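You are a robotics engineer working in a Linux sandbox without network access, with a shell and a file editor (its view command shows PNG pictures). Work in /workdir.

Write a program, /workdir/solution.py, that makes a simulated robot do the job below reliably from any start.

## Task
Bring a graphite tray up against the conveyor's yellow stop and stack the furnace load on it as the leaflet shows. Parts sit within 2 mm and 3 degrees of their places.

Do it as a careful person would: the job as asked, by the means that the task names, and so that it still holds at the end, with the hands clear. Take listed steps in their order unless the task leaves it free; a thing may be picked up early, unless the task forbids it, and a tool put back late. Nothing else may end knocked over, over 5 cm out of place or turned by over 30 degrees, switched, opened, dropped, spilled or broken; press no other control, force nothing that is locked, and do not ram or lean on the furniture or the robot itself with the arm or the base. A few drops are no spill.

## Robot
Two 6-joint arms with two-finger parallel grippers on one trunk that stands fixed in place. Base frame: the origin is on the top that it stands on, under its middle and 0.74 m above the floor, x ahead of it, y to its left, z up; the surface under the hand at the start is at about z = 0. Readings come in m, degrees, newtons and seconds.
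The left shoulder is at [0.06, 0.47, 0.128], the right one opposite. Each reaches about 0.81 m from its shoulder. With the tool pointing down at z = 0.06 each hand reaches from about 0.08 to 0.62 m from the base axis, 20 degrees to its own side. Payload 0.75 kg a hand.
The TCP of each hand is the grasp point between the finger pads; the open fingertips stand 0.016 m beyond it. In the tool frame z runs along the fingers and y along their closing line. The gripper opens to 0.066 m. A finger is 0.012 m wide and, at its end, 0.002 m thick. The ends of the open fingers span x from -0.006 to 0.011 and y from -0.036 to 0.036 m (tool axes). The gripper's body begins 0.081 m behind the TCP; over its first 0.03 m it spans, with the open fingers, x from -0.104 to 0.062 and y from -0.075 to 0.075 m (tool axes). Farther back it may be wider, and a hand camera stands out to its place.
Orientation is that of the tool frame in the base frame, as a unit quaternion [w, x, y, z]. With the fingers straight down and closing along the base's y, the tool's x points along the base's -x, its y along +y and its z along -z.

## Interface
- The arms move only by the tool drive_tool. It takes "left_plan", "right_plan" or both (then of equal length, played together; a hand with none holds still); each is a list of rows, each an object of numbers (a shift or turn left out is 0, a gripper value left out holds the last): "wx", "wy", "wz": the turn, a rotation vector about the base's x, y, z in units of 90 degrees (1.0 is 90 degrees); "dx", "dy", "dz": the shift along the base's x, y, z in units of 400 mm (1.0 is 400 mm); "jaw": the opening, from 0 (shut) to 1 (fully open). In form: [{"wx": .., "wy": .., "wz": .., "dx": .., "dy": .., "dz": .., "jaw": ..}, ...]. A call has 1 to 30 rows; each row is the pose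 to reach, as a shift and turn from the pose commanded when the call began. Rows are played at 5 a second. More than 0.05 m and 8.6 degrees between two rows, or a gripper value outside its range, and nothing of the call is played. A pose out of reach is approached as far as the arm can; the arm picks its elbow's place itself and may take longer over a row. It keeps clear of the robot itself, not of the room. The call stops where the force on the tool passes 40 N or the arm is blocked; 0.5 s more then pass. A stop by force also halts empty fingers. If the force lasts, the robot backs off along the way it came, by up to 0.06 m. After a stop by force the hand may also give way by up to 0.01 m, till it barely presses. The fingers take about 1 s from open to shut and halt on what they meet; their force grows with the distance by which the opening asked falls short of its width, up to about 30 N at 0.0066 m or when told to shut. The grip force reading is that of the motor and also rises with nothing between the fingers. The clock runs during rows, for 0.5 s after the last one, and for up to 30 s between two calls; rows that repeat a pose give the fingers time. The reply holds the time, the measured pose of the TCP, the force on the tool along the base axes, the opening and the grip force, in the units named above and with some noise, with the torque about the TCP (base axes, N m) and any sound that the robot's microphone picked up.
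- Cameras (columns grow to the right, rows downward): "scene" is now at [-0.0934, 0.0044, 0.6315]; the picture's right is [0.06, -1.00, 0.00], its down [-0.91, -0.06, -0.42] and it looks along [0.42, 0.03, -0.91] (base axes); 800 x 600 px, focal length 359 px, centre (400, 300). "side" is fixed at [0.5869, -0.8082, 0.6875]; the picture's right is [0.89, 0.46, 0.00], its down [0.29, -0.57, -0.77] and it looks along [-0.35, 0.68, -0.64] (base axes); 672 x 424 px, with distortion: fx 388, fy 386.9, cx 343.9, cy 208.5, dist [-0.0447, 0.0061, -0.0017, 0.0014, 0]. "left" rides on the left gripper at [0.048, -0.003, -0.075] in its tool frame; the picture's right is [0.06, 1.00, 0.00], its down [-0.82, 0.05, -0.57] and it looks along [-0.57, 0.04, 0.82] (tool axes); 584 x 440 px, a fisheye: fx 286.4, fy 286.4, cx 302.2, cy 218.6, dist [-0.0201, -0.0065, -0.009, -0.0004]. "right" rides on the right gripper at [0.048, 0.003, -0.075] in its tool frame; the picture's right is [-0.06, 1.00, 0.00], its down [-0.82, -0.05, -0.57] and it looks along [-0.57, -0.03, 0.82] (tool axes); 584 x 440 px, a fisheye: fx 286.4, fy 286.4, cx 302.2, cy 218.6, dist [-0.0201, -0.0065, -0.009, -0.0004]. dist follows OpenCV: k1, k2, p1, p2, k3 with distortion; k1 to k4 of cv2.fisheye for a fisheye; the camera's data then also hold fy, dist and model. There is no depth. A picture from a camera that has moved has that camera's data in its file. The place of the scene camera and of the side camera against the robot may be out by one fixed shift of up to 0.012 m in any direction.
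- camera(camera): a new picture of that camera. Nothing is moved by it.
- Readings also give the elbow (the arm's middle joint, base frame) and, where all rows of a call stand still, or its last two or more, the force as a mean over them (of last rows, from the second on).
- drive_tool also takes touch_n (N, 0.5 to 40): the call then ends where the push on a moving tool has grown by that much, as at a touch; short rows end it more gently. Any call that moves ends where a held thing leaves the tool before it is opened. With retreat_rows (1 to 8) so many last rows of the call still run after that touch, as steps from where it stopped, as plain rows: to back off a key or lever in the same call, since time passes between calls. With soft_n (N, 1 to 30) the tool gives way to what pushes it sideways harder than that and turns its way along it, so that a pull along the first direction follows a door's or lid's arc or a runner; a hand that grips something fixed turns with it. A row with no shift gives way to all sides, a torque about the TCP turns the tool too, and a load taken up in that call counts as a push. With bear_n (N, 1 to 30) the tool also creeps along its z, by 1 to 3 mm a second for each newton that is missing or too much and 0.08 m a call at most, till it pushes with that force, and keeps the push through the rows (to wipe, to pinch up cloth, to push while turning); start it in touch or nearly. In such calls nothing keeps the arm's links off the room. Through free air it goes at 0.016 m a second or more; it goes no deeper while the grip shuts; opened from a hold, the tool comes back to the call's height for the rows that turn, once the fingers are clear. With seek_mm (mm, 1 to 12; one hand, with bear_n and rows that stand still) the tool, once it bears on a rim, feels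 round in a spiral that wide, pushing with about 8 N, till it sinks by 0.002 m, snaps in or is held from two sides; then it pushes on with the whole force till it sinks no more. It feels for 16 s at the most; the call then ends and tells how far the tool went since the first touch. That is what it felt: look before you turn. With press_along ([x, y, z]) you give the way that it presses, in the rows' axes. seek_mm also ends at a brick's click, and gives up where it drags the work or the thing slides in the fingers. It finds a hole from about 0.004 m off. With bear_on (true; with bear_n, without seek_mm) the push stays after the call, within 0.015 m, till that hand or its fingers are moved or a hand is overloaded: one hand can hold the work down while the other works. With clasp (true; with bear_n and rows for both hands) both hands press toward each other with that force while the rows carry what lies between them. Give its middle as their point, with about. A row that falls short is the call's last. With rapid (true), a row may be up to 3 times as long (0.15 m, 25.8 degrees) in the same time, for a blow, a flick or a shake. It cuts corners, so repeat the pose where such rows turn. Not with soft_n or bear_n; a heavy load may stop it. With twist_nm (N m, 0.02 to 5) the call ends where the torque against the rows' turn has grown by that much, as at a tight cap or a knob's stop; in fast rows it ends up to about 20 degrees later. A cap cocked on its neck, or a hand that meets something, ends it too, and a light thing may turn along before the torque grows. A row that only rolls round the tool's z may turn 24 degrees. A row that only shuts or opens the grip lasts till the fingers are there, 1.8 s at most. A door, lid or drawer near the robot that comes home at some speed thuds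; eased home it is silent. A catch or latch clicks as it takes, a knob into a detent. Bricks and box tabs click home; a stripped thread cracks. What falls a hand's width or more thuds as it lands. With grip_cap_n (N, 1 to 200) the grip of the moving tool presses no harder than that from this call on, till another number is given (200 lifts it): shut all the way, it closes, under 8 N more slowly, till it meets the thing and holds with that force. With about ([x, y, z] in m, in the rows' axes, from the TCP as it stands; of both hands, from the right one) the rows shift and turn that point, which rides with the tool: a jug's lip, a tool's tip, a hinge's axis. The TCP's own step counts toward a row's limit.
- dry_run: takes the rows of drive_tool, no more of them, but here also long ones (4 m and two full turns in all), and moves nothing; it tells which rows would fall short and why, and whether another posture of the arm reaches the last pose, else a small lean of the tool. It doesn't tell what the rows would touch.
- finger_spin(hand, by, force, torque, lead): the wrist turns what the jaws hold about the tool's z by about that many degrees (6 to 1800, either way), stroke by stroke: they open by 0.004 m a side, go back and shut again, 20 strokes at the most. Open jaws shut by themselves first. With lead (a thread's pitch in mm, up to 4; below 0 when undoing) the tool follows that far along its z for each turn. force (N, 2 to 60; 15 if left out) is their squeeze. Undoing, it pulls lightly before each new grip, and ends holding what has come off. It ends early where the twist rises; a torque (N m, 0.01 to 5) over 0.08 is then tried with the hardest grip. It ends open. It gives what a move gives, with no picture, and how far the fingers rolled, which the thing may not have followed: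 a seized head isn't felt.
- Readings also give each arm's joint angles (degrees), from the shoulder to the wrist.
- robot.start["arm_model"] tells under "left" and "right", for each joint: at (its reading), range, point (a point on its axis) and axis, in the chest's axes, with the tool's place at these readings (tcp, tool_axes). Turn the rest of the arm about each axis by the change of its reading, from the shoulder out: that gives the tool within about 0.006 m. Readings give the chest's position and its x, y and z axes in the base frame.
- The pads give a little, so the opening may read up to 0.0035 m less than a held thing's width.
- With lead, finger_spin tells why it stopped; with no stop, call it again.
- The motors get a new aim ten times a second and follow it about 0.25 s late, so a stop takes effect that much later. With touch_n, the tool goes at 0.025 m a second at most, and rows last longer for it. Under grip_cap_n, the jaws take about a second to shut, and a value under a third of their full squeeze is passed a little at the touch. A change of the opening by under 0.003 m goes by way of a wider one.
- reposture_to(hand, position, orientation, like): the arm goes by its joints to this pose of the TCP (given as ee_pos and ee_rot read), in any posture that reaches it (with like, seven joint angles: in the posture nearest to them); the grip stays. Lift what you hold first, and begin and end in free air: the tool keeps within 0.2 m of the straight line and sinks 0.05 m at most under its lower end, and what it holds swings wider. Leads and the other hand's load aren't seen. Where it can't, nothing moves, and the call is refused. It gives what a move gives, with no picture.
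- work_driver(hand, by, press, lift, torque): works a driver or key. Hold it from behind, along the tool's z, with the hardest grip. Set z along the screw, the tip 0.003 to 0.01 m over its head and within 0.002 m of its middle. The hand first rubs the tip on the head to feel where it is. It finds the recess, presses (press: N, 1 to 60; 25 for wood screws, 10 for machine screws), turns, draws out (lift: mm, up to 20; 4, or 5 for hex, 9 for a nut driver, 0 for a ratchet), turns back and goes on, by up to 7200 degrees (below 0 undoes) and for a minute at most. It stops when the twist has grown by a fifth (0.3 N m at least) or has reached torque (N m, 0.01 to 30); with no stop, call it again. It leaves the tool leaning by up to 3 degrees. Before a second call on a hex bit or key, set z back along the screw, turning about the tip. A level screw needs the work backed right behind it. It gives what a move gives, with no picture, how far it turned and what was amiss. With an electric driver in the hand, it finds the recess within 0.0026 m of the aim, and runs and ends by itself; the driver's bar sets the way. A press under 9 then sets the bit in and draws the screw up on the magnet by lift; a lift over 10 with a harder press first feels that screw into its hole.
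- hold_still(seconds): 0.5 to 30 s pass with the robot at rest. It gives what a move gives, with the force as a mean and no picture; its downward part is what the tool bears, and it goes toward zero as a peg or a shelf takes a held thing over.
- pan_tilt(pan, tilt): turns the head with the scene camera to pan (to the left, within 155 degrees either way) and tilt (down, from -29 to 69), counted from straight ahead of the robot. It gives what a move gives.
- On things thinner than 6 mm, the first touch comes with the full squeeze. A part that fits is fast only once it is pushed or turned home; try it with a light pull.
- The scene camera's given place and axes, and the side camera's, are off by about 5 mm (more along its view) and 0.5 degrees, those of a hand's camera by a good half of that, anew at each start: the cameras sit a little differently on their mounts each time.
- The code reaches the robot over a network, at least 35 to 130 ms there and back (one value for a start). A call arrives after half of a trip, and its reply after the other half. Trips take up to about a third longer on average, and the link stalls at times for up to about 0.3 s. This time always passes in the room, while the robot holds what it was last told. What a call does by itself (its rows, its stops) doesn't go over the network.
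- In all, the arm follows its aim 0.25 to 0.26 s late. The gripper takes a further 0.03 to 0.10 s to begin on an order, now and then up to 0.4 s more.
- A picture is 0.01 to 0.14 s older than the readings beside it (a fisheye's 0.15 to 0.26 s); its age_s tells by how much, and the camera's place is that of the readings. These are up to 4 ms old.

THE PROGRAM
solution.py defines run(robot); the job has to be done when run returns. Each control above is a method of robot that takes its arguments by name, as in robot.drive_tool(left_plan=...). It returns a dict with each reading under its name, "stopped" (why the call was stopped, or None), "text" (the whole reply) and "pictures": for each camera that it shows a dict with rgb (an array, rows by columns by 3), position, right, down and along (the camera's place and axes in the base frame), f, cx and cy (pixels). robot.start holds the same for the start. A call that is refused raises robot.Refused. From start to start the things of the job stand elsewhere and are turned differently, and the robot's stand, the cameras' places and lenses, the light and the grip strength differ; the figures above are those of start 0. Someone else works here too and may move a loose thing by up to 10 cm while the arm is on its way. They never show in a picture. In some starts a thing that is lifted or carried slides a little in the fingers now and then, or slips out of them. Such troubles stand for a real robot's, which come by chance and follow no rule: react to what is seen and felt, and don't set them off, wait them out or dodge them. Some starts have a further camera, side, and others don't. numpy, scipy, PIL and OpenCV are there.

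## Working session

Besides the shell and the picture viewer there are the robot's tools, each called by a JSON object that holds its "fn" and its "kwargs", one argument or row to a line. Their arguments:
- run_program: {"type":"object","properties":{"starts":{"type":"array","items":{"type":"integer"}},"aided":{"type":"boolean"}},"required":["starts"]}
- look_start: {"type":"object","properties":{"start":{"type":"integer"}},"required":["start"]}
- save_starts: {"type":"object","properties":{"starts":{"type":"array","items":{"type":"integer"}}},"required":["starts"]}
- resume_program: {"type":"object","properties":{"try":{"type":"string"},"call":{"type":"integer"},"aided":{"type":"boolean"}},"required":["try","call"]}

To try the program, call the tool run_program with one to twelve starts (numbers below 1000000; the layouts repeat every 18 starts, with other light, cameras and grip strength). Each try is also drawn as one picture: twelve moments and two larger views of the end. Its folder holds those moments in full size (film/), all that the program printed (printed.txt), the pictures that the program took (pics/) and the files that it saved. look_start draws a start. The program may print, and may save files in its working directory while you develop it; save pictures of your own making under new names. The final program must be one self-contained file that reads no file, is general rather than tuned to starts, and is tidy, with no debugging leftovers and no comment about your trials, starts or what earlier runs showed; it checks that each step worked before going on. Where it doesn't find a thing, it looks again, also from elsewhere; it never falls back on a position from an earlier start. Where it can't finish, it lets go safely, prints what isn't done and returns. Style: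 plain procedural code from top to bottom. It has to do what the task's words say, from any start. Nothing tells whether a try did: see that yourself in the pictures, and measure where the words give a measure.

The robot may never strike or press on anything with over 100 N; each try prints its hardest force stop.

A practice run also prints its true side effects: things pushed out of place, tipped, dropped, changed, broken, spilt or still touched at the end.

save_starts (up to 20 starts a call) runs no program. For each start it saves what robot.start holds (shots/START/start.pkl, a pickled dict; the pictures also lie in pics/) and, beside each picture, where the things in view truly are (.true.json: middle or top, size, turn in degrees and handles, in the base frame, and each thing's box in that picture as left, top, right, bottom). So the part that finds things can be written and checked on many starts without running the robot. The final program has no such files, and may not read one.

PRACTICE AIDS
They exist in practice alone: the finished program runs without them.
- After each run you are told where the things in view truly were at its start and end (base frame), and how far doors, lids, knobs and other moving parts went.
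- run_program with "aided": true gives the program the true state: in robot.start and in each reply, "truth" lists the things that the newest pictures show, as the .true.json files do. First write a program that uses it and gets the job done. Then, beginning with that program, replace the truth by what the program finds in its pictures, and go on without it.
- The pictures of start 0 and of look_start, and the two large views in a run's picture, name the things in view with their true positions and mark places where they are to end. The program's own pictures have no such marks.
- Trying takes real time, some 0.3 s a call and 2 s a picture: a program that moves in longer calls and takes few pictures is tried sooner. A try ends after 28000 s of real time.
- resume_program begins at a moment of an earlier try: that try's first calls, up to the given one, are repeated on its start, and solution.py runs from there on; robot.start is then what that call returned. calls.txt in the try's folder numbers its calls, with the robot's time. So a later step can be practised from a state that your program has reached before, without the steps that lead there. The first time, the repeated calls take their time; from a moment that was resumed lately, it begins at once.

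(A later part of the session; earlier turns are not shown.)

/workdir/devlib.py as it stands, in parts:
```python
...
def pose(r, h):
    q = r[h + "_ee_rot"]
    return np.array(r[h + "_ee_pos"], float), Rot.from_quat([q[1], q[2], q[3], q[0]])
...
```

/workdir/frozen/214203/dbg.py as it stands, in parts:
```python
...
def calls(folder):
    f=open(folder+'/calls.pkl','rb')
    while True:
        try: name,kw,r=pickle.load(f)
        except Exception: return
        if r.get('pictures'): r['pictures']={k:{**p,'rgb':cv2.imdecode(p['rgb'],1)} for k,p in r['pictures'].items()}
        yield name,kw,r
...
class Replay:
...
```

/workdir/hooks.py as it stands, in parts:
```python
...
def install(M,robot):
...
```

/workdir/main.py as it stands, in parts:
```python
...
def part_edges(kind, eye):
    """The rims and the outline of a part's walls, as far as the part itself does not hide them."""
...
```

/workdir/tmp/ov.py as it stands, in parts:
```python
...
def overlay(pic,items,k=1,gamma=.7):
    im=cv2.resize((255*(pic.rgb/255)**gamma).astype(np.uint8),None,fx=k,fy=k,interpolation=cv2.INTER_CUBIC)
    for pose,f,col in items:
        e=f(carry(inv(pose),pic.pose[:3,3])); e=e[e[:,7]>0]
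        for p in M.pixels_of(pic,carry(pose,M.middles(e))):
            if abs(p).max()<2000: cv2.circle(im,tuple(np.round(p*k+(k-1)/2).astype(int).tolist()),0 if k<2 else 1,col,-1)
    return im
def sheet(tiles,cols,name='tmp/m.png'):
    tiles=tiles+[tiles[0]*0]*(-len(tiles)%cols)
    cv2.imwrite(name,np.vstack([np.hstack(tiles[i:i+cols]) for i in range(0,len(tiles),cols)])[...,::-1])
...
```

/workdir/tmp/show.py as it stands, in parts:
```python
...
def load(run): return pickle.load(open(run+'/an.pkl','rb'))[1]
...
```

```bash
cd /workdir; cat exp3.py; cat hooks.py; cat mk.sh; cat replay.py; cat build.sh; cat tmp/ov.py; ls runs
```

```text
import numpy as np
def job(M,robot):
    w=M.new_world(robot)
    M.get_bearings(w)
    M.seek_parts(w,w.conveyor[:3,3]+(0,-.1,0),lambda:len(w.parts)>=16)
    lower,upper=sorted(w.trays,key=lambda t:t.pose[1,3])
    try: M.make_room(w)
    except M.Setback as e: M.P('SETBACK',e)
    M.bring_to_stop(w,lower)
    for tray,kind in ((lower,'ring'),(lower,'post'),(upper,'bush')):
        if kind=='bush': M.stack_tray(w,upper,lower)
        for place in M.places_on(tray,kind):
            for _ in range(4):
                if place.part: break
                try: M.fill(w,place)
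                except M.Setback as e:
                    M.P('SETBACK',e)
                    for arm in w.arms:
                        if arm.holds:
                            if arm.opening>0.01: return
                            w.parts=[p for p in w.parts if p is not arm.holds]; M.let_go(w,arm,0.066); M.photo(w,arm)
                        if M.tool_at(arm)[2,3]<0.06: M.withdraw(w,arm)
                    if not M.seek_parts(w,w.conveyor[:3,3]+(0,-.1,0),lambda:any(p.kind==kind and not p.place for p in w.parts)): return
    for arm in w.arms: M.park(w,arm)
    M.P('DONE')
"""Development prints, patched over the program's functions."""
import numpy as np, time
np.set_printoptions(suppress=True,precision=2,linewidth=200)
def install(M,robot):
    def wrap(name,after,before=None):
        f=getattr(M,name,None)
        if f is None: return
        def g(*a,**k):
            if before: before(*a,**k)
            r=f(*a,**k)
            if after: after(r,*a,**k)
            return r
        setattr(M,name,g)
    def P(*a): print(f'[{robot.n} {robot.t:.0f}s]',*a,flush=True)
    M.P=P; D=np.degrees; mm=lambda p:p[:3,3]*1000
    def truth(name,near):
        c=[t for t in (robot.truth or {}).get('things',[]) if name in t['name']] if isinstance(robot.truth,dict) else [t for t in (robot.truth or []) if name in t['name']]
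        if not c: return None
        t=min(c,key=lambda t:np.hypot(*(np.array(t['centre'][:2])-near[:2])))
        return (t['centre'],t['tilt'],t['yaw']) if np.hypot(*(np.array(t['centre'][:2])-near[:2]))<0.03 else None
    M.truth=truth
    def ph(pic,w,arm):
        pic.n=robot.n
        P('photo',arm.name,pic.fitted,pic.matched/(pic.shown+1e-9),pic.shown.astype(int),{k:(mm(M.inv(w.conveyor)@v),D(M.turn_of(M.inv(w.conveyor)@v))) for k,v in pic.trays.items()}.__repr__().replace('array',''), ('conv',mm(M.inv(w.conveyor)@pic.conveyor),D(M.turn_of(M.inv(w.conveyor)@pic.conveyor))).__repr__().replace('array','') if pic.fitted and w.arms[0].holds and w.arms[0].holds.kind=='tray' else '')
    wrap('photo',ph)
    def cal(r,w,arm,v): P('CAL',arm.name,[int(100*p.matched[0]/p.shown[0]) for p in r],D(arm.offsets),'mount',mm(arm.mount),'base',(M.carry(arm.base,arm.shoulder)-arm.shoulder)*1000,D(M.turn_of(arm.base)))
    wrap('calibrate',cal)
    wrap('find_conveyor',lambda r,w:P('conveyor',mm(w.conveyor),D(M.turn_of(w.conveyor))))
    wrap('find_card',lambda r,w,p:P('card',r,mm(w.card),D(M.turn_of(w.card))))
    wrap('note_parts',lambda r,w,p:P('parts',''.join(sorted(q.kind[0] for q in w.parts))))
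    def tv(r,w,arm,goal,o=None): P('travel',arm.name,mm(M.tool_at(arm,goal)),'q',D(goal).round(),'miss',D(arm.joints-goal))
    wrap('travel',tv)
    n0=[0]
    def st0(*a,**k): n0[0]=robot.n
    def st(r,w,arm,goal,*a,**k): P('settle',robot.n-n0[0],'miss',mm(M.tool_at(arm))-mm(M.tool_at(arm,goal)),'bias',D(arm.bias))
    wrap('settle',st,st0)
    wrap('descend',lambda r,w,arm,pose:P('descend miss',mm(M.tool_at(arm))-mm(pose),D(M.turn_of(M.tool_at(arm)@M.inv(pose)))))
    wrap('close_on',lambda r,w,arm,t,width:P('CLOSED',t.kind,round(arm.opening*1000,1),arm.reading[arm.name+'_finger_force'],'grip',mm(arm.grip),arm.grip[:3,2]))
    wrap('pick',None,lambda w,arm,part,tc:P('PICK',arm.name,part.kind,mm(part.pose),M.truth(part.kind,part.pose[:3,3])))
    def mg(r,w,arm,pic):
        g=M.inv(M.tool_at(arm))@r.pose
        P('inhand',r.kind,f'sight {r.sight:.2f} match {r.match:.2f}',mm(g),D(g[:2,2]),'grip',mm(arm.grip),'grasp',mm(arm.grasp))
    wrap('measure_grip',mg)
    def lo(r,w,arm,target,*a):
        e=M.inv(target)@arm.holds.pose
        P('LOWERED',arm.holds.kind,mm(arm.holds.pose)-mm(target),'lean',D(arm.holds.pose[:2,2]),'F',arm.reading[arm.name+'_ft_force'])
    wrap('lower_onto',lo)
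    def cs(r,w,pic,place):
        P('SEATED?',place.kind,mm(place.seat)[:2],f'sight {r.sight:.2f} match {r.match:.2f}',mm(r.error),D(r.error[:2,2]),M.truth(place.kind,r.pose[:3,3]))
    wrap('check_seated',cs)
    wrap('guide',lambda r,w,arm,p,*a:P('guided',mm(arm.holds.pose)-mm(p),D(M.turn_of(arm.holds.pose@M.inv(p))),'bias',D(arm.bias)))
    wrap('sight_tray',lambda r,w,t,p:P('SIGHT',mm(M.inv(r)@t.pose),D(M.turn_of(M.inv(r)@t.pose)),'grip',mm(w.arms[0].grip),M.truth('tray',t.pose[:3,3])))
    wrap('release_tray',lambda r,w,t:P('TRAY SET',mm(M.inv(w.conveyor)@t.pose),D(M.turn_of(M.inv(w.conveyor)@t.pose)),M.truth('tray',t.pose[:3,3])))
    wrap('put_aside',lambda r,w,arm,t:P('ASIDE'))
# usage: mk.sh experiment.py  -> solution.py that runs a frozen copy of main.py with logging
cd /workdir; sh build.sh; n=$(date +%H%M%S); mkdir -p frozen/$n; cp main.py hooks.py dbg.py frozen/$n/; cp $1 frozen/$n/exp.py
cat > solution.py <<EOT
import os; os.environ['OMP_NUM_THREADS']='1'; os.environ['OPENBLAS_NUM_THREADS']='1'
import sys, traceback; sys.path.insert(0,'/workdir/frozen/$n')
import main, hooks, dbg, exp, cv2
cv2.setNumThreads(1)
def run(robot):
    r=dbg.Tap(robot); out=sys.stdout; sys.stdout=open('log.txt','w'); hooks.install(main,r)
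    try: exp.job(main,r)
    except Exception: traceback.print_exc(file=sys.stdout)
    sys.stdout.close(); sys.stdout=out
    print(''.join(l[:150] for l in open('log.txt').readlines()[-2:]))
EOT
import os; os.environ['OMP_NUM_THREADS']='1'; os.environ['OPENBLAS_NUM_THREADS']='1'
import sys, importlib; sys.path.insert(0,'/workdir')
import main, hooks, dbg
r=dbg.Replay(sys.argv[1]); hooks.install(main,r)
try: importlib.import_module(sys.argv[2]).job(main,r)
except dbg.End as e: print('END',e)
cd /workdir; cat src/a_base.py src/b_arm.py src/c_see.py src/d_job.py > main.py
import os; os.environ['OMP_NUM_THREADS']='1'
import sys; sys.path.insert(0,'/workdir')
import numpy as np, cv2, main as M, dbg, hooks, importlib
from main import MM,DEG,inv,carry,frame,norm
np.set_printoptions(suppress=True,precision=2,linewidth=200)
def overlay(pic,items,k=1,gamma=.7):
    im=cv2.resize((255*(pic.rgb/255)**gamma).astype(np.uint8),None,fx=k,fy=k,interpolation=cv2.INTER_CUBIC)
    for pose,f,col in items:
        e=f(carry(inv(pose),pic.pose[:3,3])); e=e[e[:,7]>0]
        for p in M.pixels_of(pic,carry(pose,M.middles(e))):
            if abs(p).max()<2000: cv2.circle(im,tuple(np.round(p*k+(k-1)/2).astype(int).tolist()),0 if k<2 else 1,col,-1)
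    return im
def sheet(tiles,cols,name='tmp/m.png'):
    tiles=tiles+[tiles[0]*0]*(-len(tiles)%cols)
    cv2.imwrite(name,np.vstack([np.hstack(tiles[i:i+cols]) for i in range(0,len(tiles),cols)])[...,::-1])
def replay(run,exp,on_photo,quiet=True):
    import io,contextlib
    importlib.reload(M)
    r=dbg.Replay(run); hooks.install(M,r); op=M.photo
    def photo(w,arm):
        pic=op(w,arm); on_photo(w,arm,pic,r); return pic
    M.photo=photo
    with contextlib.redirect_stdout(io.StringIO() if quiet else sys.stdout):
        try: importlib.import_module(exp).job(M,r)
        except (dbg.End,M.Setback) as e: print('END',e,file=sys.stderr)
002_start8
003_start0
004_start0
004_start2
004_start7
005_start0
005_start1
005_start3
007_start1
007_start13
007_start2
007_start5
008_start0
008_start2
008_start3
008_start5
009_start1
009_start2
009_start4
009_start5
010_start1
010_start2
010_start4
010_start5
```

```bash
cd /workdir; sed -n 268,277p src/c_see.py; cat dbg.py; cat ed.py; tail -30 runs/010_start4/log.txt | cut -c1-220; ls runs/010_start4
```

```text
def view_of(w, arm, point, span, turn=0.0, tilt=-15 * DEG):
    """Joint angles from which the hand's camera sees the point, as near as can be to this distance,
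    this turn away from the arm's own heading and this tilt; and the cost of that view."""
    options = grid(DEG * np.arange(-150, 151, 15), DEG * np.arange(-30, 46, 7.5), span + np.array([-0.04, 0, 0.04, 0.09]))
    sight = np.array([TIP_X, 0, TIP_Z]) - arm.mount[:3, 3]
    poses = frame(point) @ pointing(heading_to(arm, point) + options[:, 0], options[:, 1])
    poses = poses @ frame(-arm.mount[:3, 3] - options[:, 2:] * sight / norm(sight))
    joints = joints_for(arm, poses)
    costs = 0.3 * strain(arm, joints) + np.abs(options - (turn, tilt, span)) @ (1 / (45 * DEG), 1 / (15 * DEG), 1 / 0.04)
"""Development wrapper: records replies so that a run can be replayed offline."""
import pickle, time, sys, os, traceback, numpy as np, cv2
class Tap:
    def __init__(s, robot):
        s._r=robot; s.start=robot.start; s.Refused=robot.Refused; s.n=0; s.t=0; s.f=open('calls.pkl','wb'); s._put('start',{},robot.start); s.truth=robot.start.get('truth')
    def _put(s,name,kw,r):
        r=dict(r)
        if r.get('pictures'): r['pictures']={k:{**p,'rgb':cv2.imencode('.png',np.asarray(p['rgb']))[1]} for k,p in r['pictures'].items()}
        pickle.dump((name,kw,r),s.f); s.f.flush()
    def __getattr__(s,name):
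        def call(**kw):
            r=getattr(s._r,name)(**kw); s.n+=1; s.t=r.get('t',s.t); s.truth=r.get('truth',s.truth); s._put(name,kw,r); return r
        return call
def calls(folder):
    f=open(folder+'/calls.pkl','rb')
    while True:
        try: name,kw,r=pickle.load(f)
        except Exception: return
        if r.get('pictures'): r['pictures']={k:{**p,'rgb':cv2.imdecode(p['rgb'],1)} for k,p in r['pictures'].items()}
        yield name,kw,r
class End(BaseException): pass
class Replay:
    class Refused(Exception): pass
    def __init__(s,folder):
        s.it=calls(folder); s.start=next(s.it)[2]; s.n=0; s.t=0; s.truth=s.start.get('truth')
    def __getattr__(s,name):
        def call(**kw):
            try: n,k,r=next(s.it)
            except StopIteration: raise End('end')
            if n!=name: raise End(f'diverged at {s.n}: {name} vs {n}')
            s.n+=1; s.t=r.get('t',s.t); s.truth=r.get('truth',s.truth); return r
        return call
def sub(f,a,b,n=1):
    f='/workdir/src/'+f if '/' not in f else f
    s=open(f).read(); assert a in s,(f,a); assert n==0 or s.count(a)==n,(s.count(a),a); open(f,'w').write(s.replace(a,b))
[59 154s] photo left True [0.93 0.76 0.71] [227  77  45] {} 
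[59 154s] parts bbbbbbppprrrrr
[60 160s] travel left [340.  470.2 220. ] q [ -1. -93.  97.   3.  88.   0.] miss [0.16 0.29 0.47 0.17 0.09 0.28]
[61 163s] travel right [ 545.97 -471.73  185.75] q [  1. -53.  49.  -3.  95.   9.] miss [-0.17  1.15  0.33 -0.07  0.25  0.07]
[62 163s] photo right False [0.   0.79] [ 0 77] {} 
[62 163s] parts bbbbbbppprrrrr
[63 167s] travel right [ 340.  -469.8  220. ] q [  2. -94.  96.  -3.  89.   8.] miss [ 0.16  0.94 -0.21  0.11  0.18 -0.05]
[64 174s] travel left [-27.45 192.59 201.75] q [-105.  -82.   90.   -1.   99.  -14.] miss [-0.12  0.9   0.03  0.06  0.22  0.08]
[65 174s] photo left True [0.88 0.76] [85 77] {} 
[65 174s] parts bbbbbbppprrrrr
Traceback (most recent call last):
  File "solution.py", line 7, in run
    try: exp.job(main,r)
         ~~~~~~~^^^^^^^^
  File "/workdir/frozen/214203/exp.py", line 5, in job
    M.seek_parts(w,w.conveyor[:3,3]+(0,-.1,0),lambda:len(w.parts)>=16)
    ~~~~~~~~~~~~^^^^^^^^^^^^^^^^^^^^^^^^^^^^^^^^^^^^^^^^^^^^^^^^^^^^^^
  File "/workdir/frozen/214203/main.py", line 1143, in seek_parts
    pic = look_at(w, w.arms, cells[target], span)
  File "/workdir/frozen/214203/main.py", line 900, in look_at
    go(w, arm, joints, None if arm.holds else FULL_OPENING)
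    ~~^^^^^^^^^^^^^^^^^^^^^^^^^^^^^^^^^^^^^^^^^^^^^^^^^^^^^
  File "/workdir/frozen/214203/main.py", line 556, in go
    travel(w, arm, goal, opening)
    ~~~~~~^^^^^^^^^^^^^^^^^^^^^^^
  File "/workdir/frozen/214203/hooks.py", line 10, in g
    r=f(*a,**k)
  File "/workdir/frozen/214203/main.py", line 540, in travel
    raise Setback(f"the {arm.name} arm has no clear way")
main.Setback: the left arm has no clear way
calls.pkl
calls.txt
film
film.png
log.txt
pics
printed.txt
solution.py
```

```bash
cd /workdir; ls shots | head -40 | tr '\n' ' '; ls shots/4 shots/4/pics; python - <<'E'
import json,glob
for s in range(18):
    th={}
    for f in glob.glob(f'shots/{s}/pics/*.true.json'):
        d=json.load(open(f))
        d=d['things'] if isinstance(d,dict) else d
        for t in d: th[t['name']]=t
    if s==0: print(list(th.values())[0]); print(list(th))
    print(s,' '.join(f"{k.replace('graphite ','')[:1]}({t['centre'][0]*1000:.0f},{t['centre'][1]*1000:.0f})" for k,t in sorted(th.items()) if any(x in k for x in ('ring','post','bush'))))
E
```

```text
0 1 10 11 12 13 14 15 16 17 18 19 2 20 21 22 23 24 25 26 27 28 29 3 30 31 32 33 34 35 4 5 6 7 8 9 shots/4:
pics
start.pkl

shots/4/pics:
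000_left.json
000_left.png
000_left.true.json
000_right.json
000_right.png
000_right.true.json
000_scene.json
000_scene.png
000_scene.true.json
000_side.json
000_side.png
000_side.true.json
{'name': 'pocketed graphite tray', 'centre': [0.3, 0.398, 0.06], 'size': [0.245, 0.17, 0.027], 'yaw': -91.0, 'tilt': 0, 'foot_top_z': [0.046, 0.073], 'handles': [[0.3, 0.398, 0.064]], 'box': [485, 83, 609, 226]}
['pocketed graphite tray', 'thick iron ring', 'flanged iron bush', 'ceramic post']
0 c(318,-370) f(434,-370) t(374,-313)
1 c(323,-437) f(174,-401) t(322,-251)
2 c(392,-138) f(94,-145) t(466,-341)
3 c(310,-147) f(566,-153) t(265,-355)
4 c(164,18) f(479,-98) t(283,-158)
5 c(309,-471) f(202,-355) t(298,-388)
6 c(46,-298) f(495,-123) t(359,-398)
7 c(369,-146) f(496,-337) t(157,-371)
8 c(573,-165) f(213,-431) t(315,-350)
9 c(451,-431) f(22,-329) t(412,-292)
10 c(195,-160) f(332,-390) t(346,-325)
11 c(390,-381) f(600,-331) t(187,-379)
12 c(489,-94) f(360,-357) t(283,-295)
13 c(522,-384) f(213,-482) t(399,-300)
14 c(445,-123) f(141,-227) t(368,-218)
15 c(597,-387) f(423,-301) t(369,-369)
16 c(405,-252) f(436,-77) t(291,-394)
17 c(309,-470) f(89,-347) t(313,-293)
```

```bash
cd /workdir; cat > tmp/lay.py <<'E'
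import json,glob,numpy as np
def layout(s):
    th=[]
    for f in glob.glob(f'/workdir/shots/{s}/pics/*.true.json'):
        d=json.load(open(f)); d=d['things'] if isinstance(d,dict) else d
        for t in d:
            if not any(t['name']==u['name'] and np.linalg.norm(np.subtract(t['centre'],u['centre']))<.005 for u in th): th.append(t)
    return th
if __name__=='__main__':
  for s in range(18):
    th=layout(s)
    print(s,' '.join(f"{t['name'].split()[-1][0]}({t['centre'][0]*1000:.0f},{t['centre'][1]*1000:.0f})" for t in sorted(th,key=lambda t:t['name']) if 'tray' not in t['name']))
E
python tmp/lay.py; cut -c1-200 runs/010_start4/log.txt | grep -v travel | head -60
```

```text
0 p(318,-312) p(318,-370) b(482,-214) b(133,-360) b(524,-361) b(475,-480) b(156,-229) b(434,-370) r(259,-205) r(132,-152) r(241,-386) r(382,-226) r(411,-164) r(374,-313)
1 p(378,-302) p(323,-437) b(407,-139) b(553,-199) b(141,-79) b(430,-280) b(420,-14) b(174,-401) r(111,-181) r(227,-298) r(164,-341) r(339,-176) r(251,-242) r(322,-251)
2 p(245,-129) p(392,-138) b(571,-225) b(292,-408) b(521,-304) b(349,-490) b(548,-125) b(94,-145) r(164,-165) r(127,-242) r(260,-287) r(387,-189) r(295,-159) r(466,-341)
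3 p(372,-316) p(310,-147) b(169,150) b(353,-226) b(610,-364) b(612,-294) b(550,-208) b(566,-153) r(48,-81) r(177,-225) r(191,-392) r(241,-219) r(220,-157) r(265,-355)
4 p(478,-409) p(164,18) b(408,-176) b(429,-242) b(322,-391) b(484,-35) b(324,-445) b(479,-98) r(226,-187) r(106,-76) r(109,-269) r(327,-88) r(347,-210) r(283,-158)
5 p(233,-536) p(309,-471) b(414,-270) b(551,-516) b(438,-382) b(433,50) b(100,-49) b(202,-355) r(135,-171) r(168,-284) r(133,-347) r(259,-202) r(302,-267) r(298,-388)
6 p(69,-204) p(46,-298) b(113,-24) b(361,-222) b(330,-275) b(45,-112) b(388,-128) b(495,-123) r(164,-140) r(257,-268) r(115,-191) r(161,-63) r(329,-87) r(359,-398)
7 p(532,-101) p(369,-146) b(577,-310) b(177,-157) b(489,-445) b(238,-328) b(529,-179) b(496,-337) r(75,-187) r(151,-224) r(47,-323) r(213,-233) r(411,-261) r(157,-371)
8 p(186,-171) p(573,-165) b(567,-284) b(596,-219) b(468,-322) b(354,-172) b(231,-242) b(213,-431) r(75,-130) r(159,-261) r(65,-256) r(279,-152) r(315,-255) r(315,-350)
9 p(172,-371) p(451,-431) b(482,-263) b(172,52) b(125,-89) b(507,-119) b(302,-435) b(22,-329) r(183,-169) r(218,-260) r(128,-274) r(326,-164) r(326,-226) r(412,-292)
10 p(397,-167) p(195,-160) b(559,-374) b(398,-430) b(424,-363) b(449,-290) b(325,-113) b(332,-390) r(130,-60) r(21,-111) r(267,-411) r(225,-93) r(280,-172) r(346,-325)
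11 p(303,-479) p(390,-381) b(116,93) b(441,-377) b(249,-316) b(426,-37) b(322,-324) b(600,-331) r(64,-66) r(177,-242) r(68,-329) r(139,-67) r(396,-260) r(187,-379)
12 p(492,-324) p(489,-94) b(158,-38) b(361,-176) b(554,-160) b(136,-319) b(339,-303) b(360,-357) r(73,-224) r(197,-315) r(240,-396) r(195,-154) r(214,-254) r(283,-295)
13 p(433,-492) p(522,-384) b(182,-166) b(302,-438) b(344,-493) b(422,100) b(129,-230) b(213,-482) r(98,11) r(158,-308) r(236,-226) r(398,-240) r(239,-283) r(399,-300)
14 p(305,-134) p(445,-123) b(258,-382) b(172,-21) b(567,-250) b(381,-363) b(566,-316) b(141,-227) r(83,-87) r(151,-131) r(221,-314) r(263,-192) r(316,-274) r(368,-218)
15 p(110,22) p(597,-387) b(77,-278) b(525,-222) b(145,-200) b(385,-500) b(464,-379) b(423,-301) r(345,-200) r(258,-197) r(189,-271) r(396,-142) r(412,-212) r(369,-369)
16 p(470,-182) p(405,-252) b(110,-122) b(421,-401) b(287,-454) b(226,-250) b(329,-234) b(436,-77) r(257,-312) r(131,-300) r(208,-405) r(161,-202) r(359,-315) r(291,-394)
17 p(449,-280) p(309,-470) b(559,-122) b(560,-339) b(252,-297) b(355,-388) b(472,-400) b(89,-347) r(61,-89) r(48,-193) r(201,-354) r(347,-189) r(230,-160) r(313,-293)
[5 10s] conveyor [293.38 -53.2    0.  ] [0.  0.  0.6]
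[7 16s] photo left True [0.92 0.77] [327  77] {} 
[9 19s] photo left True [0.9 0.6] [348  77] {} 
[11 25s] photo left True [0.94 0.76] [278  77] {} 
[13 30s] photo left False [0.53 0.66] [390  77] {} 
[15 34s] photo left False [0.47 0.79] [217  77] {} 
[17 41s] photo left True [0.93 0.76] [357  77] {} 
[19 44s] photo left True [0.95 0.75] [316  77] {} 
[21 49s] photo left True [0.92 0.69] [350  77] {} 
[23 54s] photo left True [0.94 0.75] [354  77] {} 
[25 58s] photo left False [0.46 0.68] [294  77] {} 
[25 58s] CAL left [93, 92, 94, 83, 93] [ 0.29 -0.35 -0.32 -3.3  -1.53 -1.08] mount [ 47.53  -3.51 -71.67] base [-1.53 -0.6   4.16] [ 0.01 -0.37 -0.02]
[28 68s] photo right True [0.97 0.78 0.89] [238  77 101] {0: (([  1.17, 208.65,  53.79]), ([ 0.13, -0.18,  0.92]))} 
[30 71s] photo right True [0.93 0.67 0.8 ] [359  77  74] {0: (([  0.19, 208.28,  53.55]), ([ 0.07, -0.  ,  1.1 ]))} 
[32 77s] photo right True [0.94 0.71 0.84] [268  77 178] {0: (([ -0.02, 208.61,  53.18]), ([ 0.03, -0.08,  0.98]))} 
[34 81s] photo right True [0.93 0.73 0.87] [291  77  87] {0: (([ -2.7 , 208.98,  52.44]), ([0.11, 0.19, 1.08]))} 
[34 81s] CAL right [97, 92, 93, 92] [-0.93 -0.04  0.08  2.62 -1.1  -7.27] mount [ 46.4    3.96 -76.75] base [-0.67 -5.62 -3.22] [-0.01  0.1  -0.02]
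[36 88s] photo right True [0.96 0.74 0.81] [252  77 169] {0: (([  1.15, 206.36,  52.94]), ([-0.15, -0.06,  0.89]))} 
[36 88s] card True [485.97 202.8    0.  ] [0.   0.   9.91]
[38 94s] photo right True [0.97 0.81] [143  77] {} 
[38 94s] parts bbbbbpprrrr
[40 98s] photo right False [0.99 0.83] [54 77] {} 
[40 98s] parts bbbbbbppprrr
[42 104s] photo right True [0.97 0.73] [240  77] {} 
[42 104s] parts bbbbbbpppprr
[44 110s] photo right True [0.96 0.8 ] [62 77] {} 
[44 110s] parts bbbbbbpppprrrrr
[46 116s] photo right True [0.94 0.77 0.91] [ 97  77 101] {0: (([  0.89, 207.03,  51.56]), ([-0.21,  0.09,  0.84]))} 
[46 116s] parts bbbbbbpppprrrrr
[48 121s] photo right False [0.   0.79] [ 0 77] {} 
[48 121s] parts bbbbbbppprrrrr
[50 129s] photo right False [0.   0.81] [ 0 77] {} 
[50 129s] parts bbbbbbppprrrrr
[53 139s] photo left True [0.93 0.71 0.76] [305  77 217] {0: (([  0.57, 207.04,  53.35]), ([-0.05, -0.23,  0.95]))} 
[53 139s] parts bbbbbbppprrrrr
[56 146s] photo right False [0.   0.84] [ 0 77] {} 
[56 146s] parts bbbbbbppprrrrr
[59 154s] photo left True [0.93 0.76 0.71] [227  77  45] {} 
[59 154s] parts bbbbbbppprrrrr
[62 163s] photo right False [0.   0.79] [ 0 77] {} 
[62 163s] parts bbbbbbppprrrrr
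[65 174s] photo left True [0.88 0.76] [85 77] {} 
[65 174s] parts bbbbbbppprrrrr
Traceback (most recent call last):
  File "solution.py", line 7, in run
    try: exp.job(main,r)
         ~~~~~~~^^^^^^^^
  File "/workdir/frozen/214203/exp.py", line 5, in job
    M.seek_parts(w,w.conveyor[:3,3]+(0,-.1,0),lambda:len(w.parts)>=16)
    ~~~~~~~~~~~~^^^^^^^^^^^^^^^^^^^^^^^^^^^^^^^^^^^^^^^^^^^^^^^^^^^^^^
  File "/workdir/frozen/214203/main.py", line 1143, in seek_parts
    pic = look_at(w, w.arms, cells[target], span)
  File "/workdir/frozen/214203/main.py", line 900, in look_at
    go(w, arm, joints, None if arm.holds else FULL_OPENING)
    ~~^^^^^^^^^^^^^^^^^^^^^^^^^^^^^^^^^^^^^^^^^^^^^^^^^^^^^
  File "/workdir/frozen/214203/main.py", line 556, in go
  File "/workdir/frozen/214203/hooks.py", line 10, in g
    r=f(*a,**k)
```

View /workdir/shots/4/pics/000_scene.png

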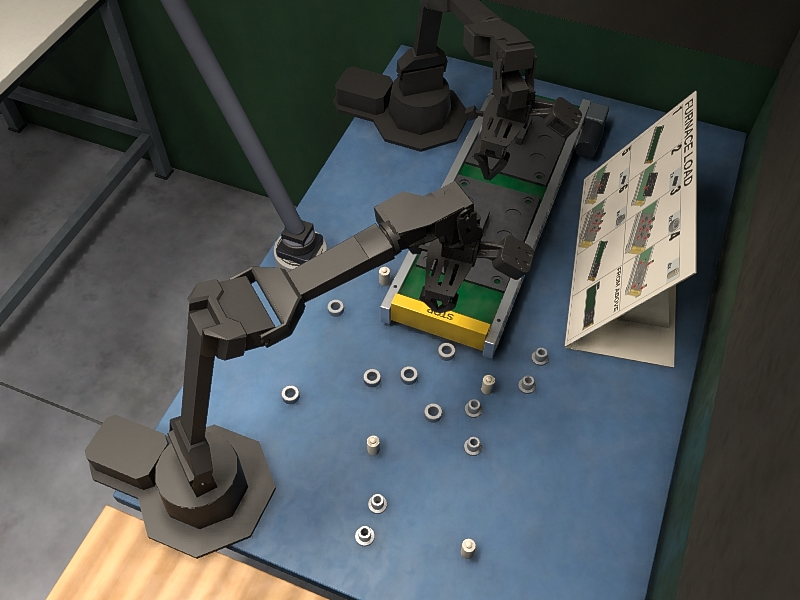

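```bash
cd /workdir; cat > tmp/sv.py <<'E'
import sys; sys.path.insert(0,'/workdir/tmp')
from ov import *
import ov,importlib,io,contextlib
run=sys.argv[1]; lo,hi=int(sys.argv[2]),int(sys.argv[3])
r=dbg.Replay(run); hooks.install(M,r); M.P=lambda *a:None
onp=M.note_parts; tiles=[]; oid=M.identify
def ident(w,pic,ev,spot):
    f=oid(w,pic,ev,spot)
    if lo<=r.n<=hi: print('   id',(spot[:2]*1000).round(),None if f is None else (f.kind,(f.pose[:3,3]*1000).round(),round(f.sight,2),round(f.match,2),round(f.outline,2),round(f.span,2)),file=sys.stderr)
    return f
M.identify=ident
def np_(w,pic):
    onp(w,pic)
    if lo<=r.n<=hi:
        print(r.n,' '.join(f'{p.kind[0]}({p.pose[0,3]*1000:.0f},{p.pose[1,3]*1000:.0f})' for p in sorted(w.parts,key=lambda p:p.kind) if not p.place),file=sys.stderr)
        col={'ring':(255,0,0),'post':(0,255,0),'bush':(255,255,0)}
        tiles.append(overlay(pic,[(p.pose,lambda e,k=p.kind:M.part_edges(k,e),col[p.kind]) for p in w.parts if not p.held]))
    if r.n>=hi: raise dbg.End('x')
M.note_parts=np_
with contextlib.redirect_stdout(io.StringIO()):
    try: importlib.import_module(sys.argv[4] if len(sys.argv)>4 else 'exp3').job(M,r)
    except (dbg.End,M.Setback) as e: print('END',e,file=sys.stderr)
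sheet(tiles[:6],3)
E
python tmp/sv.py runs/010_start4 38 48
```

```text
   id [ 327. -390.] ('bush', array([ 329., -394.,   -1.]), 1.0, np.float64(0.87), 0.82, np.float64(0.34))
   id [ 480. -102.] ('bush', array([ 482., -100.,   -1.]), 1.0, np.float64(0.83), 0.91, np.float64(0.37))
   id [108. -81.] ('ring', array([109., -81.,  -1.]), 1.0, np.float64(0.88), 0.85, np.float64(0.34))
   id [ 330. -444.] ('bush', array([ 332., -448.,   -1.]), 1.0, np.float64(0.82), 0.64, np.float64(0.37))
   id [483. -42.] ('bush', array([486., -38.,  -0.]), 1.0, np.float64(0.82), 0.88, np.float64(0.4))
   id [ 426. -129.] ('post', array([ 421., -132.,   -0.]), 1.0, np.float64(0.84), 0.77, np.float64(0.33))
   id [327. -93.] ('ring', array([331., -91.,  -0.]), 1.0, np.float64(0.85), 0.59, np.float64(0.31))
   id [ 411. -180.] ('bush', array([ 412., -178.,   -1.]), 1.0, np.float64(0.83), 0.86, np.float64(0.32))
   id [ 288. -159.] ('ring', array([ 288., -161.,   -2.]), 1.0, np.float64(0.79), 0.55, np.float64(0.28))
   id [ 135. -126.] None
   id [ 351. -213.] ('ring', array([ 352., -213.,   -1.]), 0.95, np.float64(0.85), 0.7, np.float64(0.29))
   id [ 285. -324.] ('post', array([ 286., -310.,   -0.]), 1.0, np.float64(0.81), 0.41, np.float64(0.3))
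   id [ 258. -375.] None
   id [ 294. -228.] None
   id [  87. -222.] None
   id [ 117. -189.] None
   id [ 240. -159.] None
38 b(329,-394) b(482,-100) b(332,-448) b(486,-38) b(412,-178) p(421,-132) p(286,-310) r(109,-81) r(331,-91) r(288,-161) r(352,-213)
   id [ 352. -213.] None
   id [ 488. -421.] ('post', array([ 485., -413.,    1.]), 1.0, np.float64(0.82), 0.8, np.float64(0.33))
   id [ 230. -184.] None
   id [ 407. -538.] None
   id [ 437. -247.] ('bush', array([ 435., -246.,   -2.]), 1.0, np.float64(0.86), 0.34, np.float64(0.28))
   id [ 383. -199.] None
   id [ 431. -295.] None
   id [ 419. -322.] None
   id [ 356. -394.] None
   id [ 275. -178.] None
   id [ 494. -538.] None
   id [ 326. -208.] None
   id [ 266. -220.] None
40 b(329,-394) b(482,-100) b(332,-448) b(486,-38) b(412,-178) b(435,-246) p(421,-132) p(286,-310) p(485,-413) r(109,-81) r(331,-91) r(288,-161)
   id [109. -81.] None
   id [170.  19.] ('post', array([168.,  16.,  -1.]), 1.0, np.float64(0.87), 0.58, np.float64(0.28))
   id [ 92. -26.] None
   id [116. -74.] None
   id [71. -8.] None
   id [188.  61.] None
   id [-172.  -41.] None
   id [ -19. -101.] None
   id [-82. -59.] None
   id [ -79. -110.] None
   id [-10. -77.] None
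42 b(329,-394) b(482,-100) b(332,-448) b(486,-38) b(412,-178) b(435,-246) p(421,-132) p(286,-310) p(485,-413) p(168,16) r(331,-91) r(288,-161)
   id [110. -77.] ('ring', array([110., -79.,  -1.]), 1.0, np.float64(0.87), 0.88, np.float64(0.39))
   id [ 227. -191.] ('ring', array([ 230., -190.,   -1.]), 1.0, np.float64(0.85), 0.86, np.float64(0.36))
   id [ 113. -272.] ('ring', array([ 115., -272.,   -1.]), 1.0, np.float64(0.79), 0.59, np.float64(0.3))
   id [ 176. -425.] None
   id [ 224. -539.] None
   id [ 293. -539.] None
   id [  80. -308.] None
   id [  17. -356.] None
   id [  29. -311.] None
   id [ 125. -377.] None
   id [ -61. -428.] None
44 b(329,-394) b(482,-100) b(332,-448) b(486,-38) b(412,-178) b(435,-246) p(421,-132) p(286,-310) p(485,-413) p(168,16) r(331,-91) r(288,-161) r(110,-79) r(230,-190) r(115,-272)
   id [ 482. -100.] ('bush', array([ 484., -102.,   -1.]), 1.0, np.float64(0.81), 0.95, np.float64(0.25))
   id [486. -38.] ('bush', array([488., -39.,  -2.]), 1.0, np.float64(0.82), 0.91, np.float64(0.26))
   id [ 421. -132.] ('post', array([ 422., -135.,   -0.]), 1.0, np.float64(0.86), 0.81, np.float64(0.22))
   id [367. -83.] None
46 b(329,-394) b(332,-448) b(412,-178) b(435,-246) b(484,-102) b(488,-39) p(286,-310) p(485,-413) p(168,16) p(422,-135) r(331,-91) r(288,-161) r(110,-79) r(230,-190) r(115,-272)
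   id [ 485. -413.] None
   id [ 496. -288.] None
   id [ 484. -441.] None
   id [ 493. -417.] None
   id [ 430. -546.] None
   id [ 460. -264.] None
   id [ 493. -369.] None
   id [ 607. -546.] None
   id [ 412. -291.] None
   id [ 490. -543.] None
   id [ 550. -543.] None
   id [ 520. -543.] None
48 b(329,-394) b(332,-448) b(412,-178) b(435,-246) b(484,-102) b(488,-39) p(286,-310) p(168,16) p(422,-135) r(331,-91) r(288,-161) r(110,-79) r(230,-190) r(115,-272)
END x
```

View /workdir/tmp/m.png

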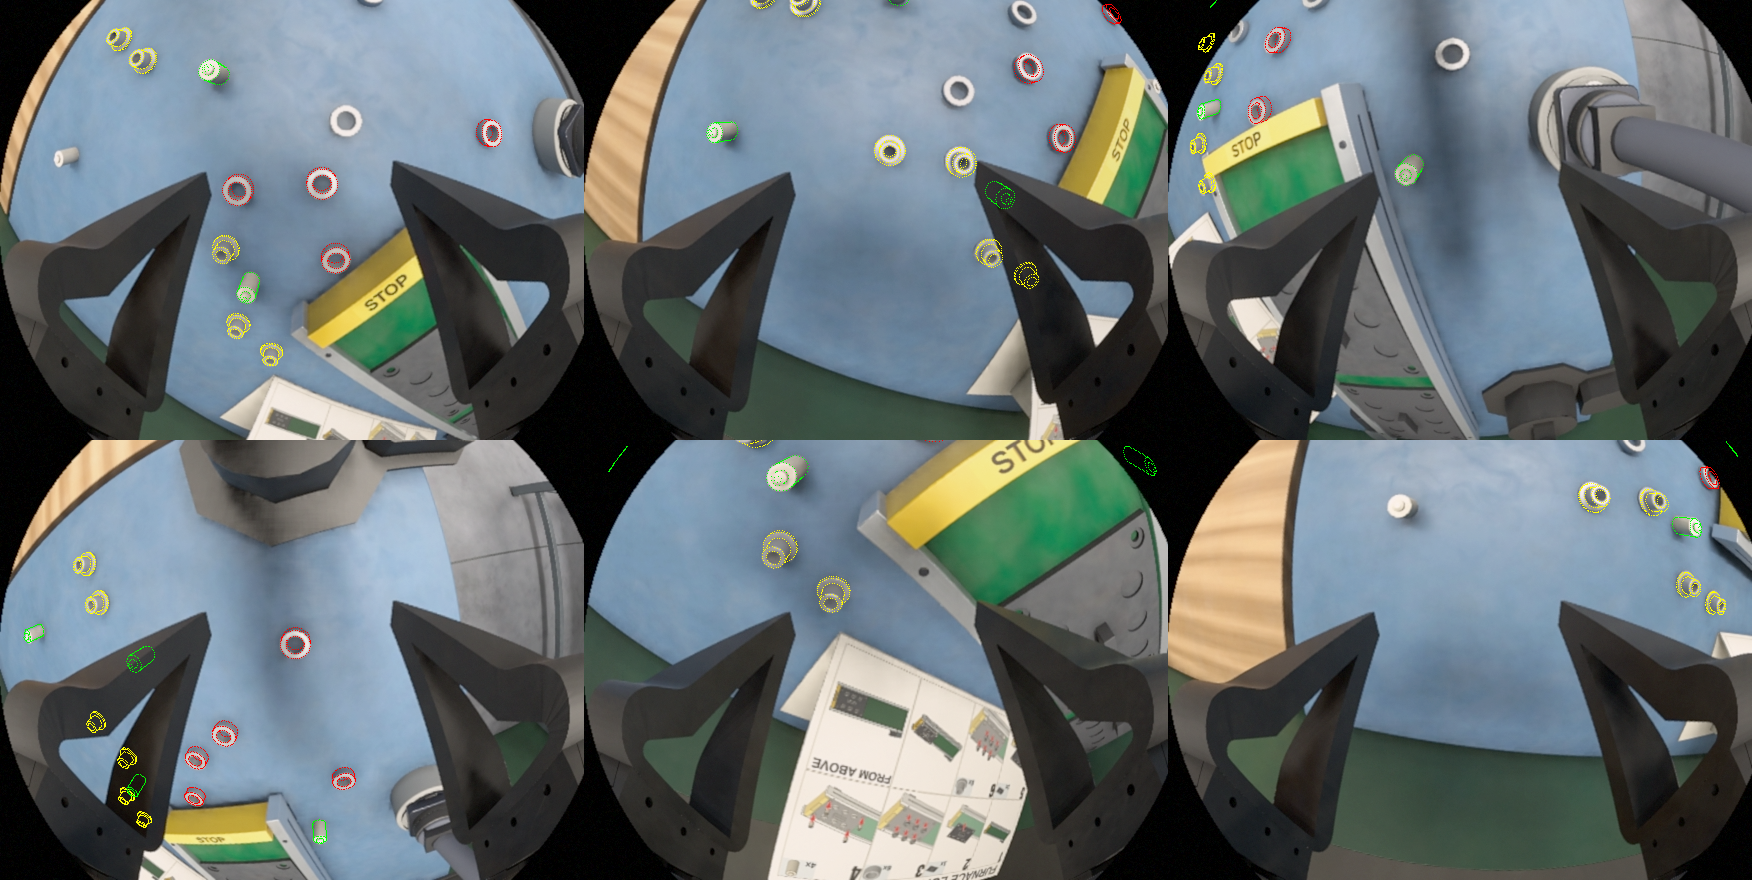

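```bash
cd /workdir; cat > tmp/bl.py <<'E'
import sys; sys.path.insert(0,'/workdir/tmp')
from ov import *
tiles=[]
for run,ns in (('runs/010_start4',(40,42,48)),('runs/010_start1',None),('runs/010_start5',None),('runs/008_start3',None)):
    k=0
    for n,(name,kw,r) in enumerate(dbg.calls(run)):
        if name=='camera' and ((ns and n in ns) or (not ns and n>=38 and k<3 and n%1==0)):
            k+=1
            rgb=list(r['pictures'].values())[0]['rgb'].astype(np.float32)
            s=cv2.GaussianBlur(rgb,(0,0),1.0); R,G,B=np.moveaxis(s,-1,0); b=(B-R)/(R+G+B+30)
            im=cv2.applyColorMap(np.clip((b+.1)/.35*255,0,255).astype(np.uint8),cv2.COLORMAP_JET)[...,::-1]
            tiles.append(cv2.resize(im,None,fx=.75,fy=.75,interpolation=cv2.INTER_AREA))
        if k>=3: break
sheet(tiles,4)
E
python tmp/bl.py
```

```text
(no output)
```

View /workdir/tmp/m.png

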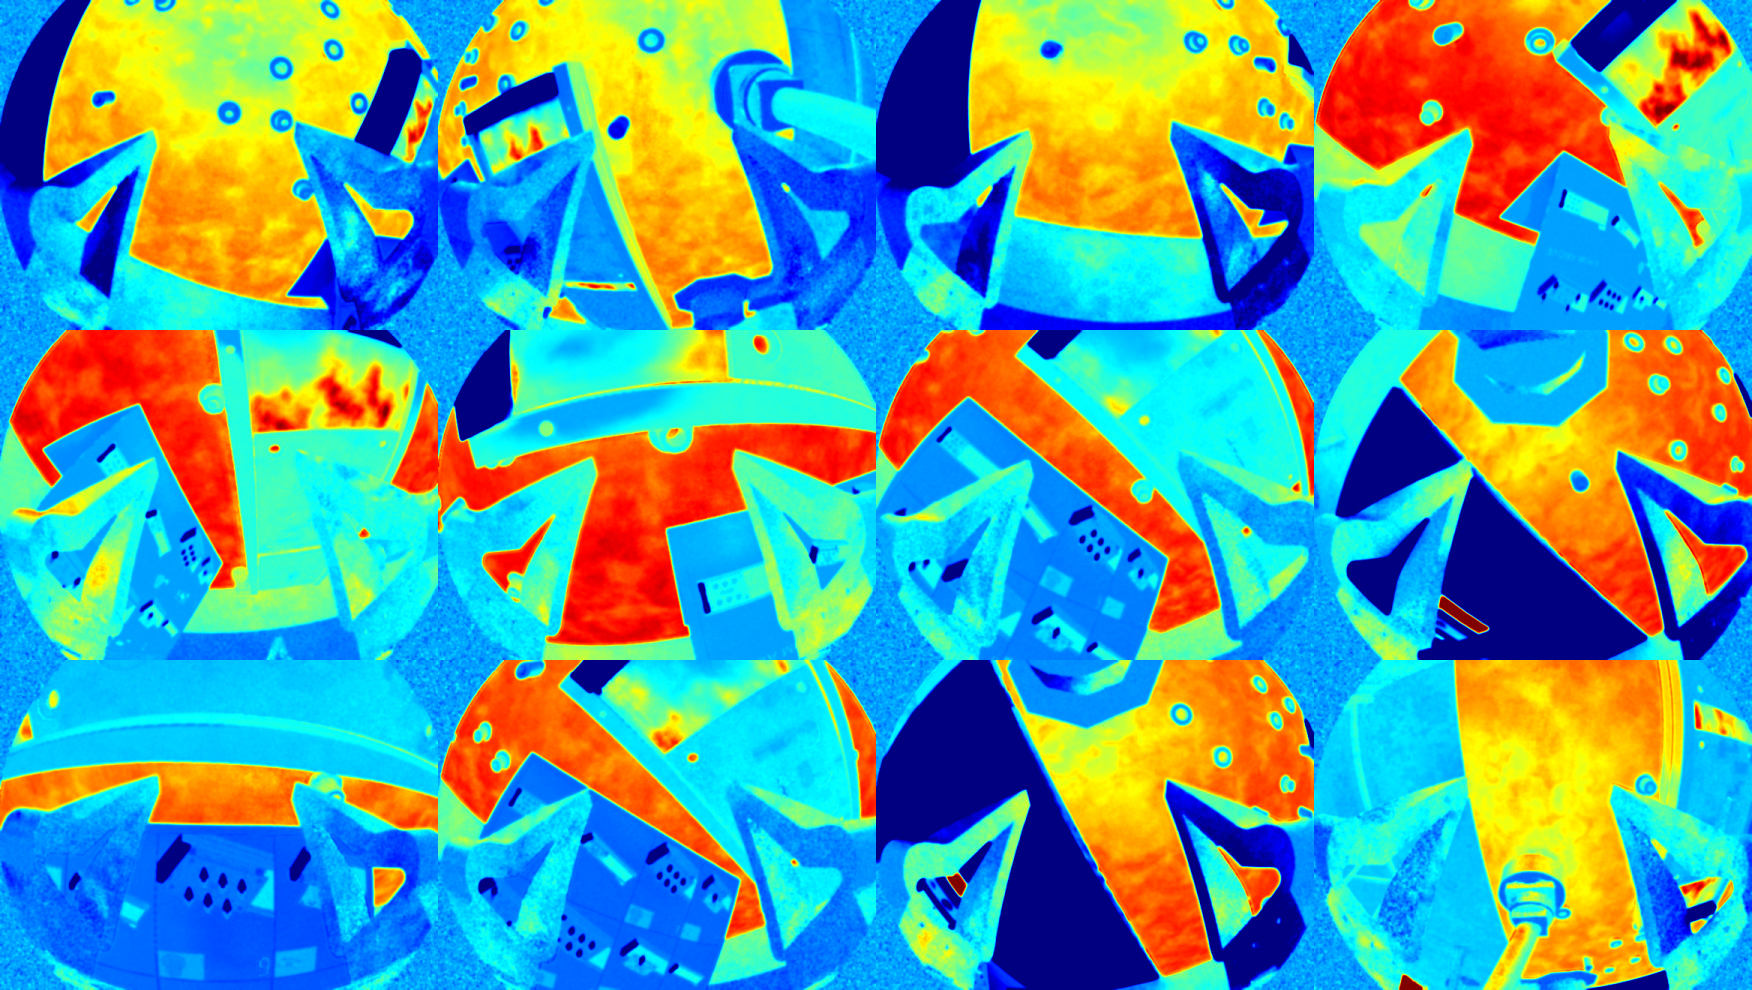

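```bash
cd /workdir; cat > tmp/slips.py <<'E'
import sys,glob,pickle; sys.path.insert(0,'/workdir')
for run in sorted(glob.glob(sys.argv[1] if len(sys.argv)>1 else 'runs/0*')):
    try: f=open(run+'/calls.pkl','rb')
    except OSError: continue
    n=0; grips=0; held={'left':None,'right':None}; last=None
    while True:
        try: name,kw,r=pickle.load(f)
        except Exception: break
        if name=='drive_tool':
            a='left' if 'left_plan' in kw else 'right'; j=kw[a+'_plan'][-1].get('jaw')
            if j==0 and r[a+'_grip_width']>.008: grips+=1; held[a]=(r['t'],r[a+'_ee_pos'],r[a+'_grip_width'])
            if r['stopped']: print(run,n,'grip no',grips,r['stopped'],'t',r['t'],r[a+'_ee_pos'],'gripped',held[a],'call from',last['t'],last.get(a+'_ee_pos'),len(kw[a+'_plan']))
        if 'left_ee_pos' in r: last=r
        n+=1
    print(run,'grips',grips)
E
python tmp/slips.py 'runs/0[01][0789]*'; for s in 1 5; do grep -n -B6 -A1 "no clear way" runs/010_start$s/log.txt | grep -v "File\|~~\|r=f" | cut -c1-170 | head -12; grep travel runs/010_start$s/log.txt | tail -2; done
```

```text
runs/007_start1 grips 0
runs/007_start13 grips 0
runs/007_start2 grips 0
runs/007_start5 43 grip no 0 stopped in row 12 (left hand): the arm was blocked (upper arm on something outside); the commanded pose is now the measured one t 103.0 [0.2237, 0.3386, 0.2153] gripped None call from 99.8 [0.2868, 0.4731, 0.2403] 20
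runs/007_start5 grips 0
runs/008_start0 161 grip no 6 stopped in row 10 (right hand): the held thing left the tool; the commanded pose is now the measured one t 357.0 [0.2939, -0.1376, 0.1226] gripped (351.1, [0.2572, -0.2027, 0.0253], 0.0287) call from 354.1 [0.2563, -0.2032, 0.0751] 16
runs/008_start0 grips 6
runs/008_start2 grips 11
runs/008_start3 grips 12
runs/008_start5 grips 11
runs/009_start1 grips 1
runs/009_start2 grips 1
runs/009_start4 grips 0
runs/009_start5 grips 2
runs/010_start1 474 grip no 17 stopped in row 15 (right hand): the held thing left the tool; the commanded pose is now the measured one t 1031.9 [0.4028, -0.0114, 0.1346] gripped (1024.9, [0.553, -0.2046, 0.03], 0.0183) call from 1028.0 [0.5415, -0.2118, 0.0715] 18
runs/010_start1 grips 20
runs/010_start2 grips 19
runs/010_start4 grips 0
runs/010_start5 grips 16
493-    travel(w, arm, goal, opening)
498:    raise Setback(f"the {arm.name} arm has no clear way")
499:main.Setback: the left arm has no clear way
    travel(w, arm, goal, opening)
  File "/workdir/frozen/214203/main.py", line 540, in travel
440-    travel(w, arm, goal, opening)
445:    raise Setback(f"the {arm.name} arm has no clear way")
446:main.Setback: the left arm has no clear way
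    travel(w, arm, goal, opening)
  File "/workdir/frozen/214203/main.py", line 540, in travel
```

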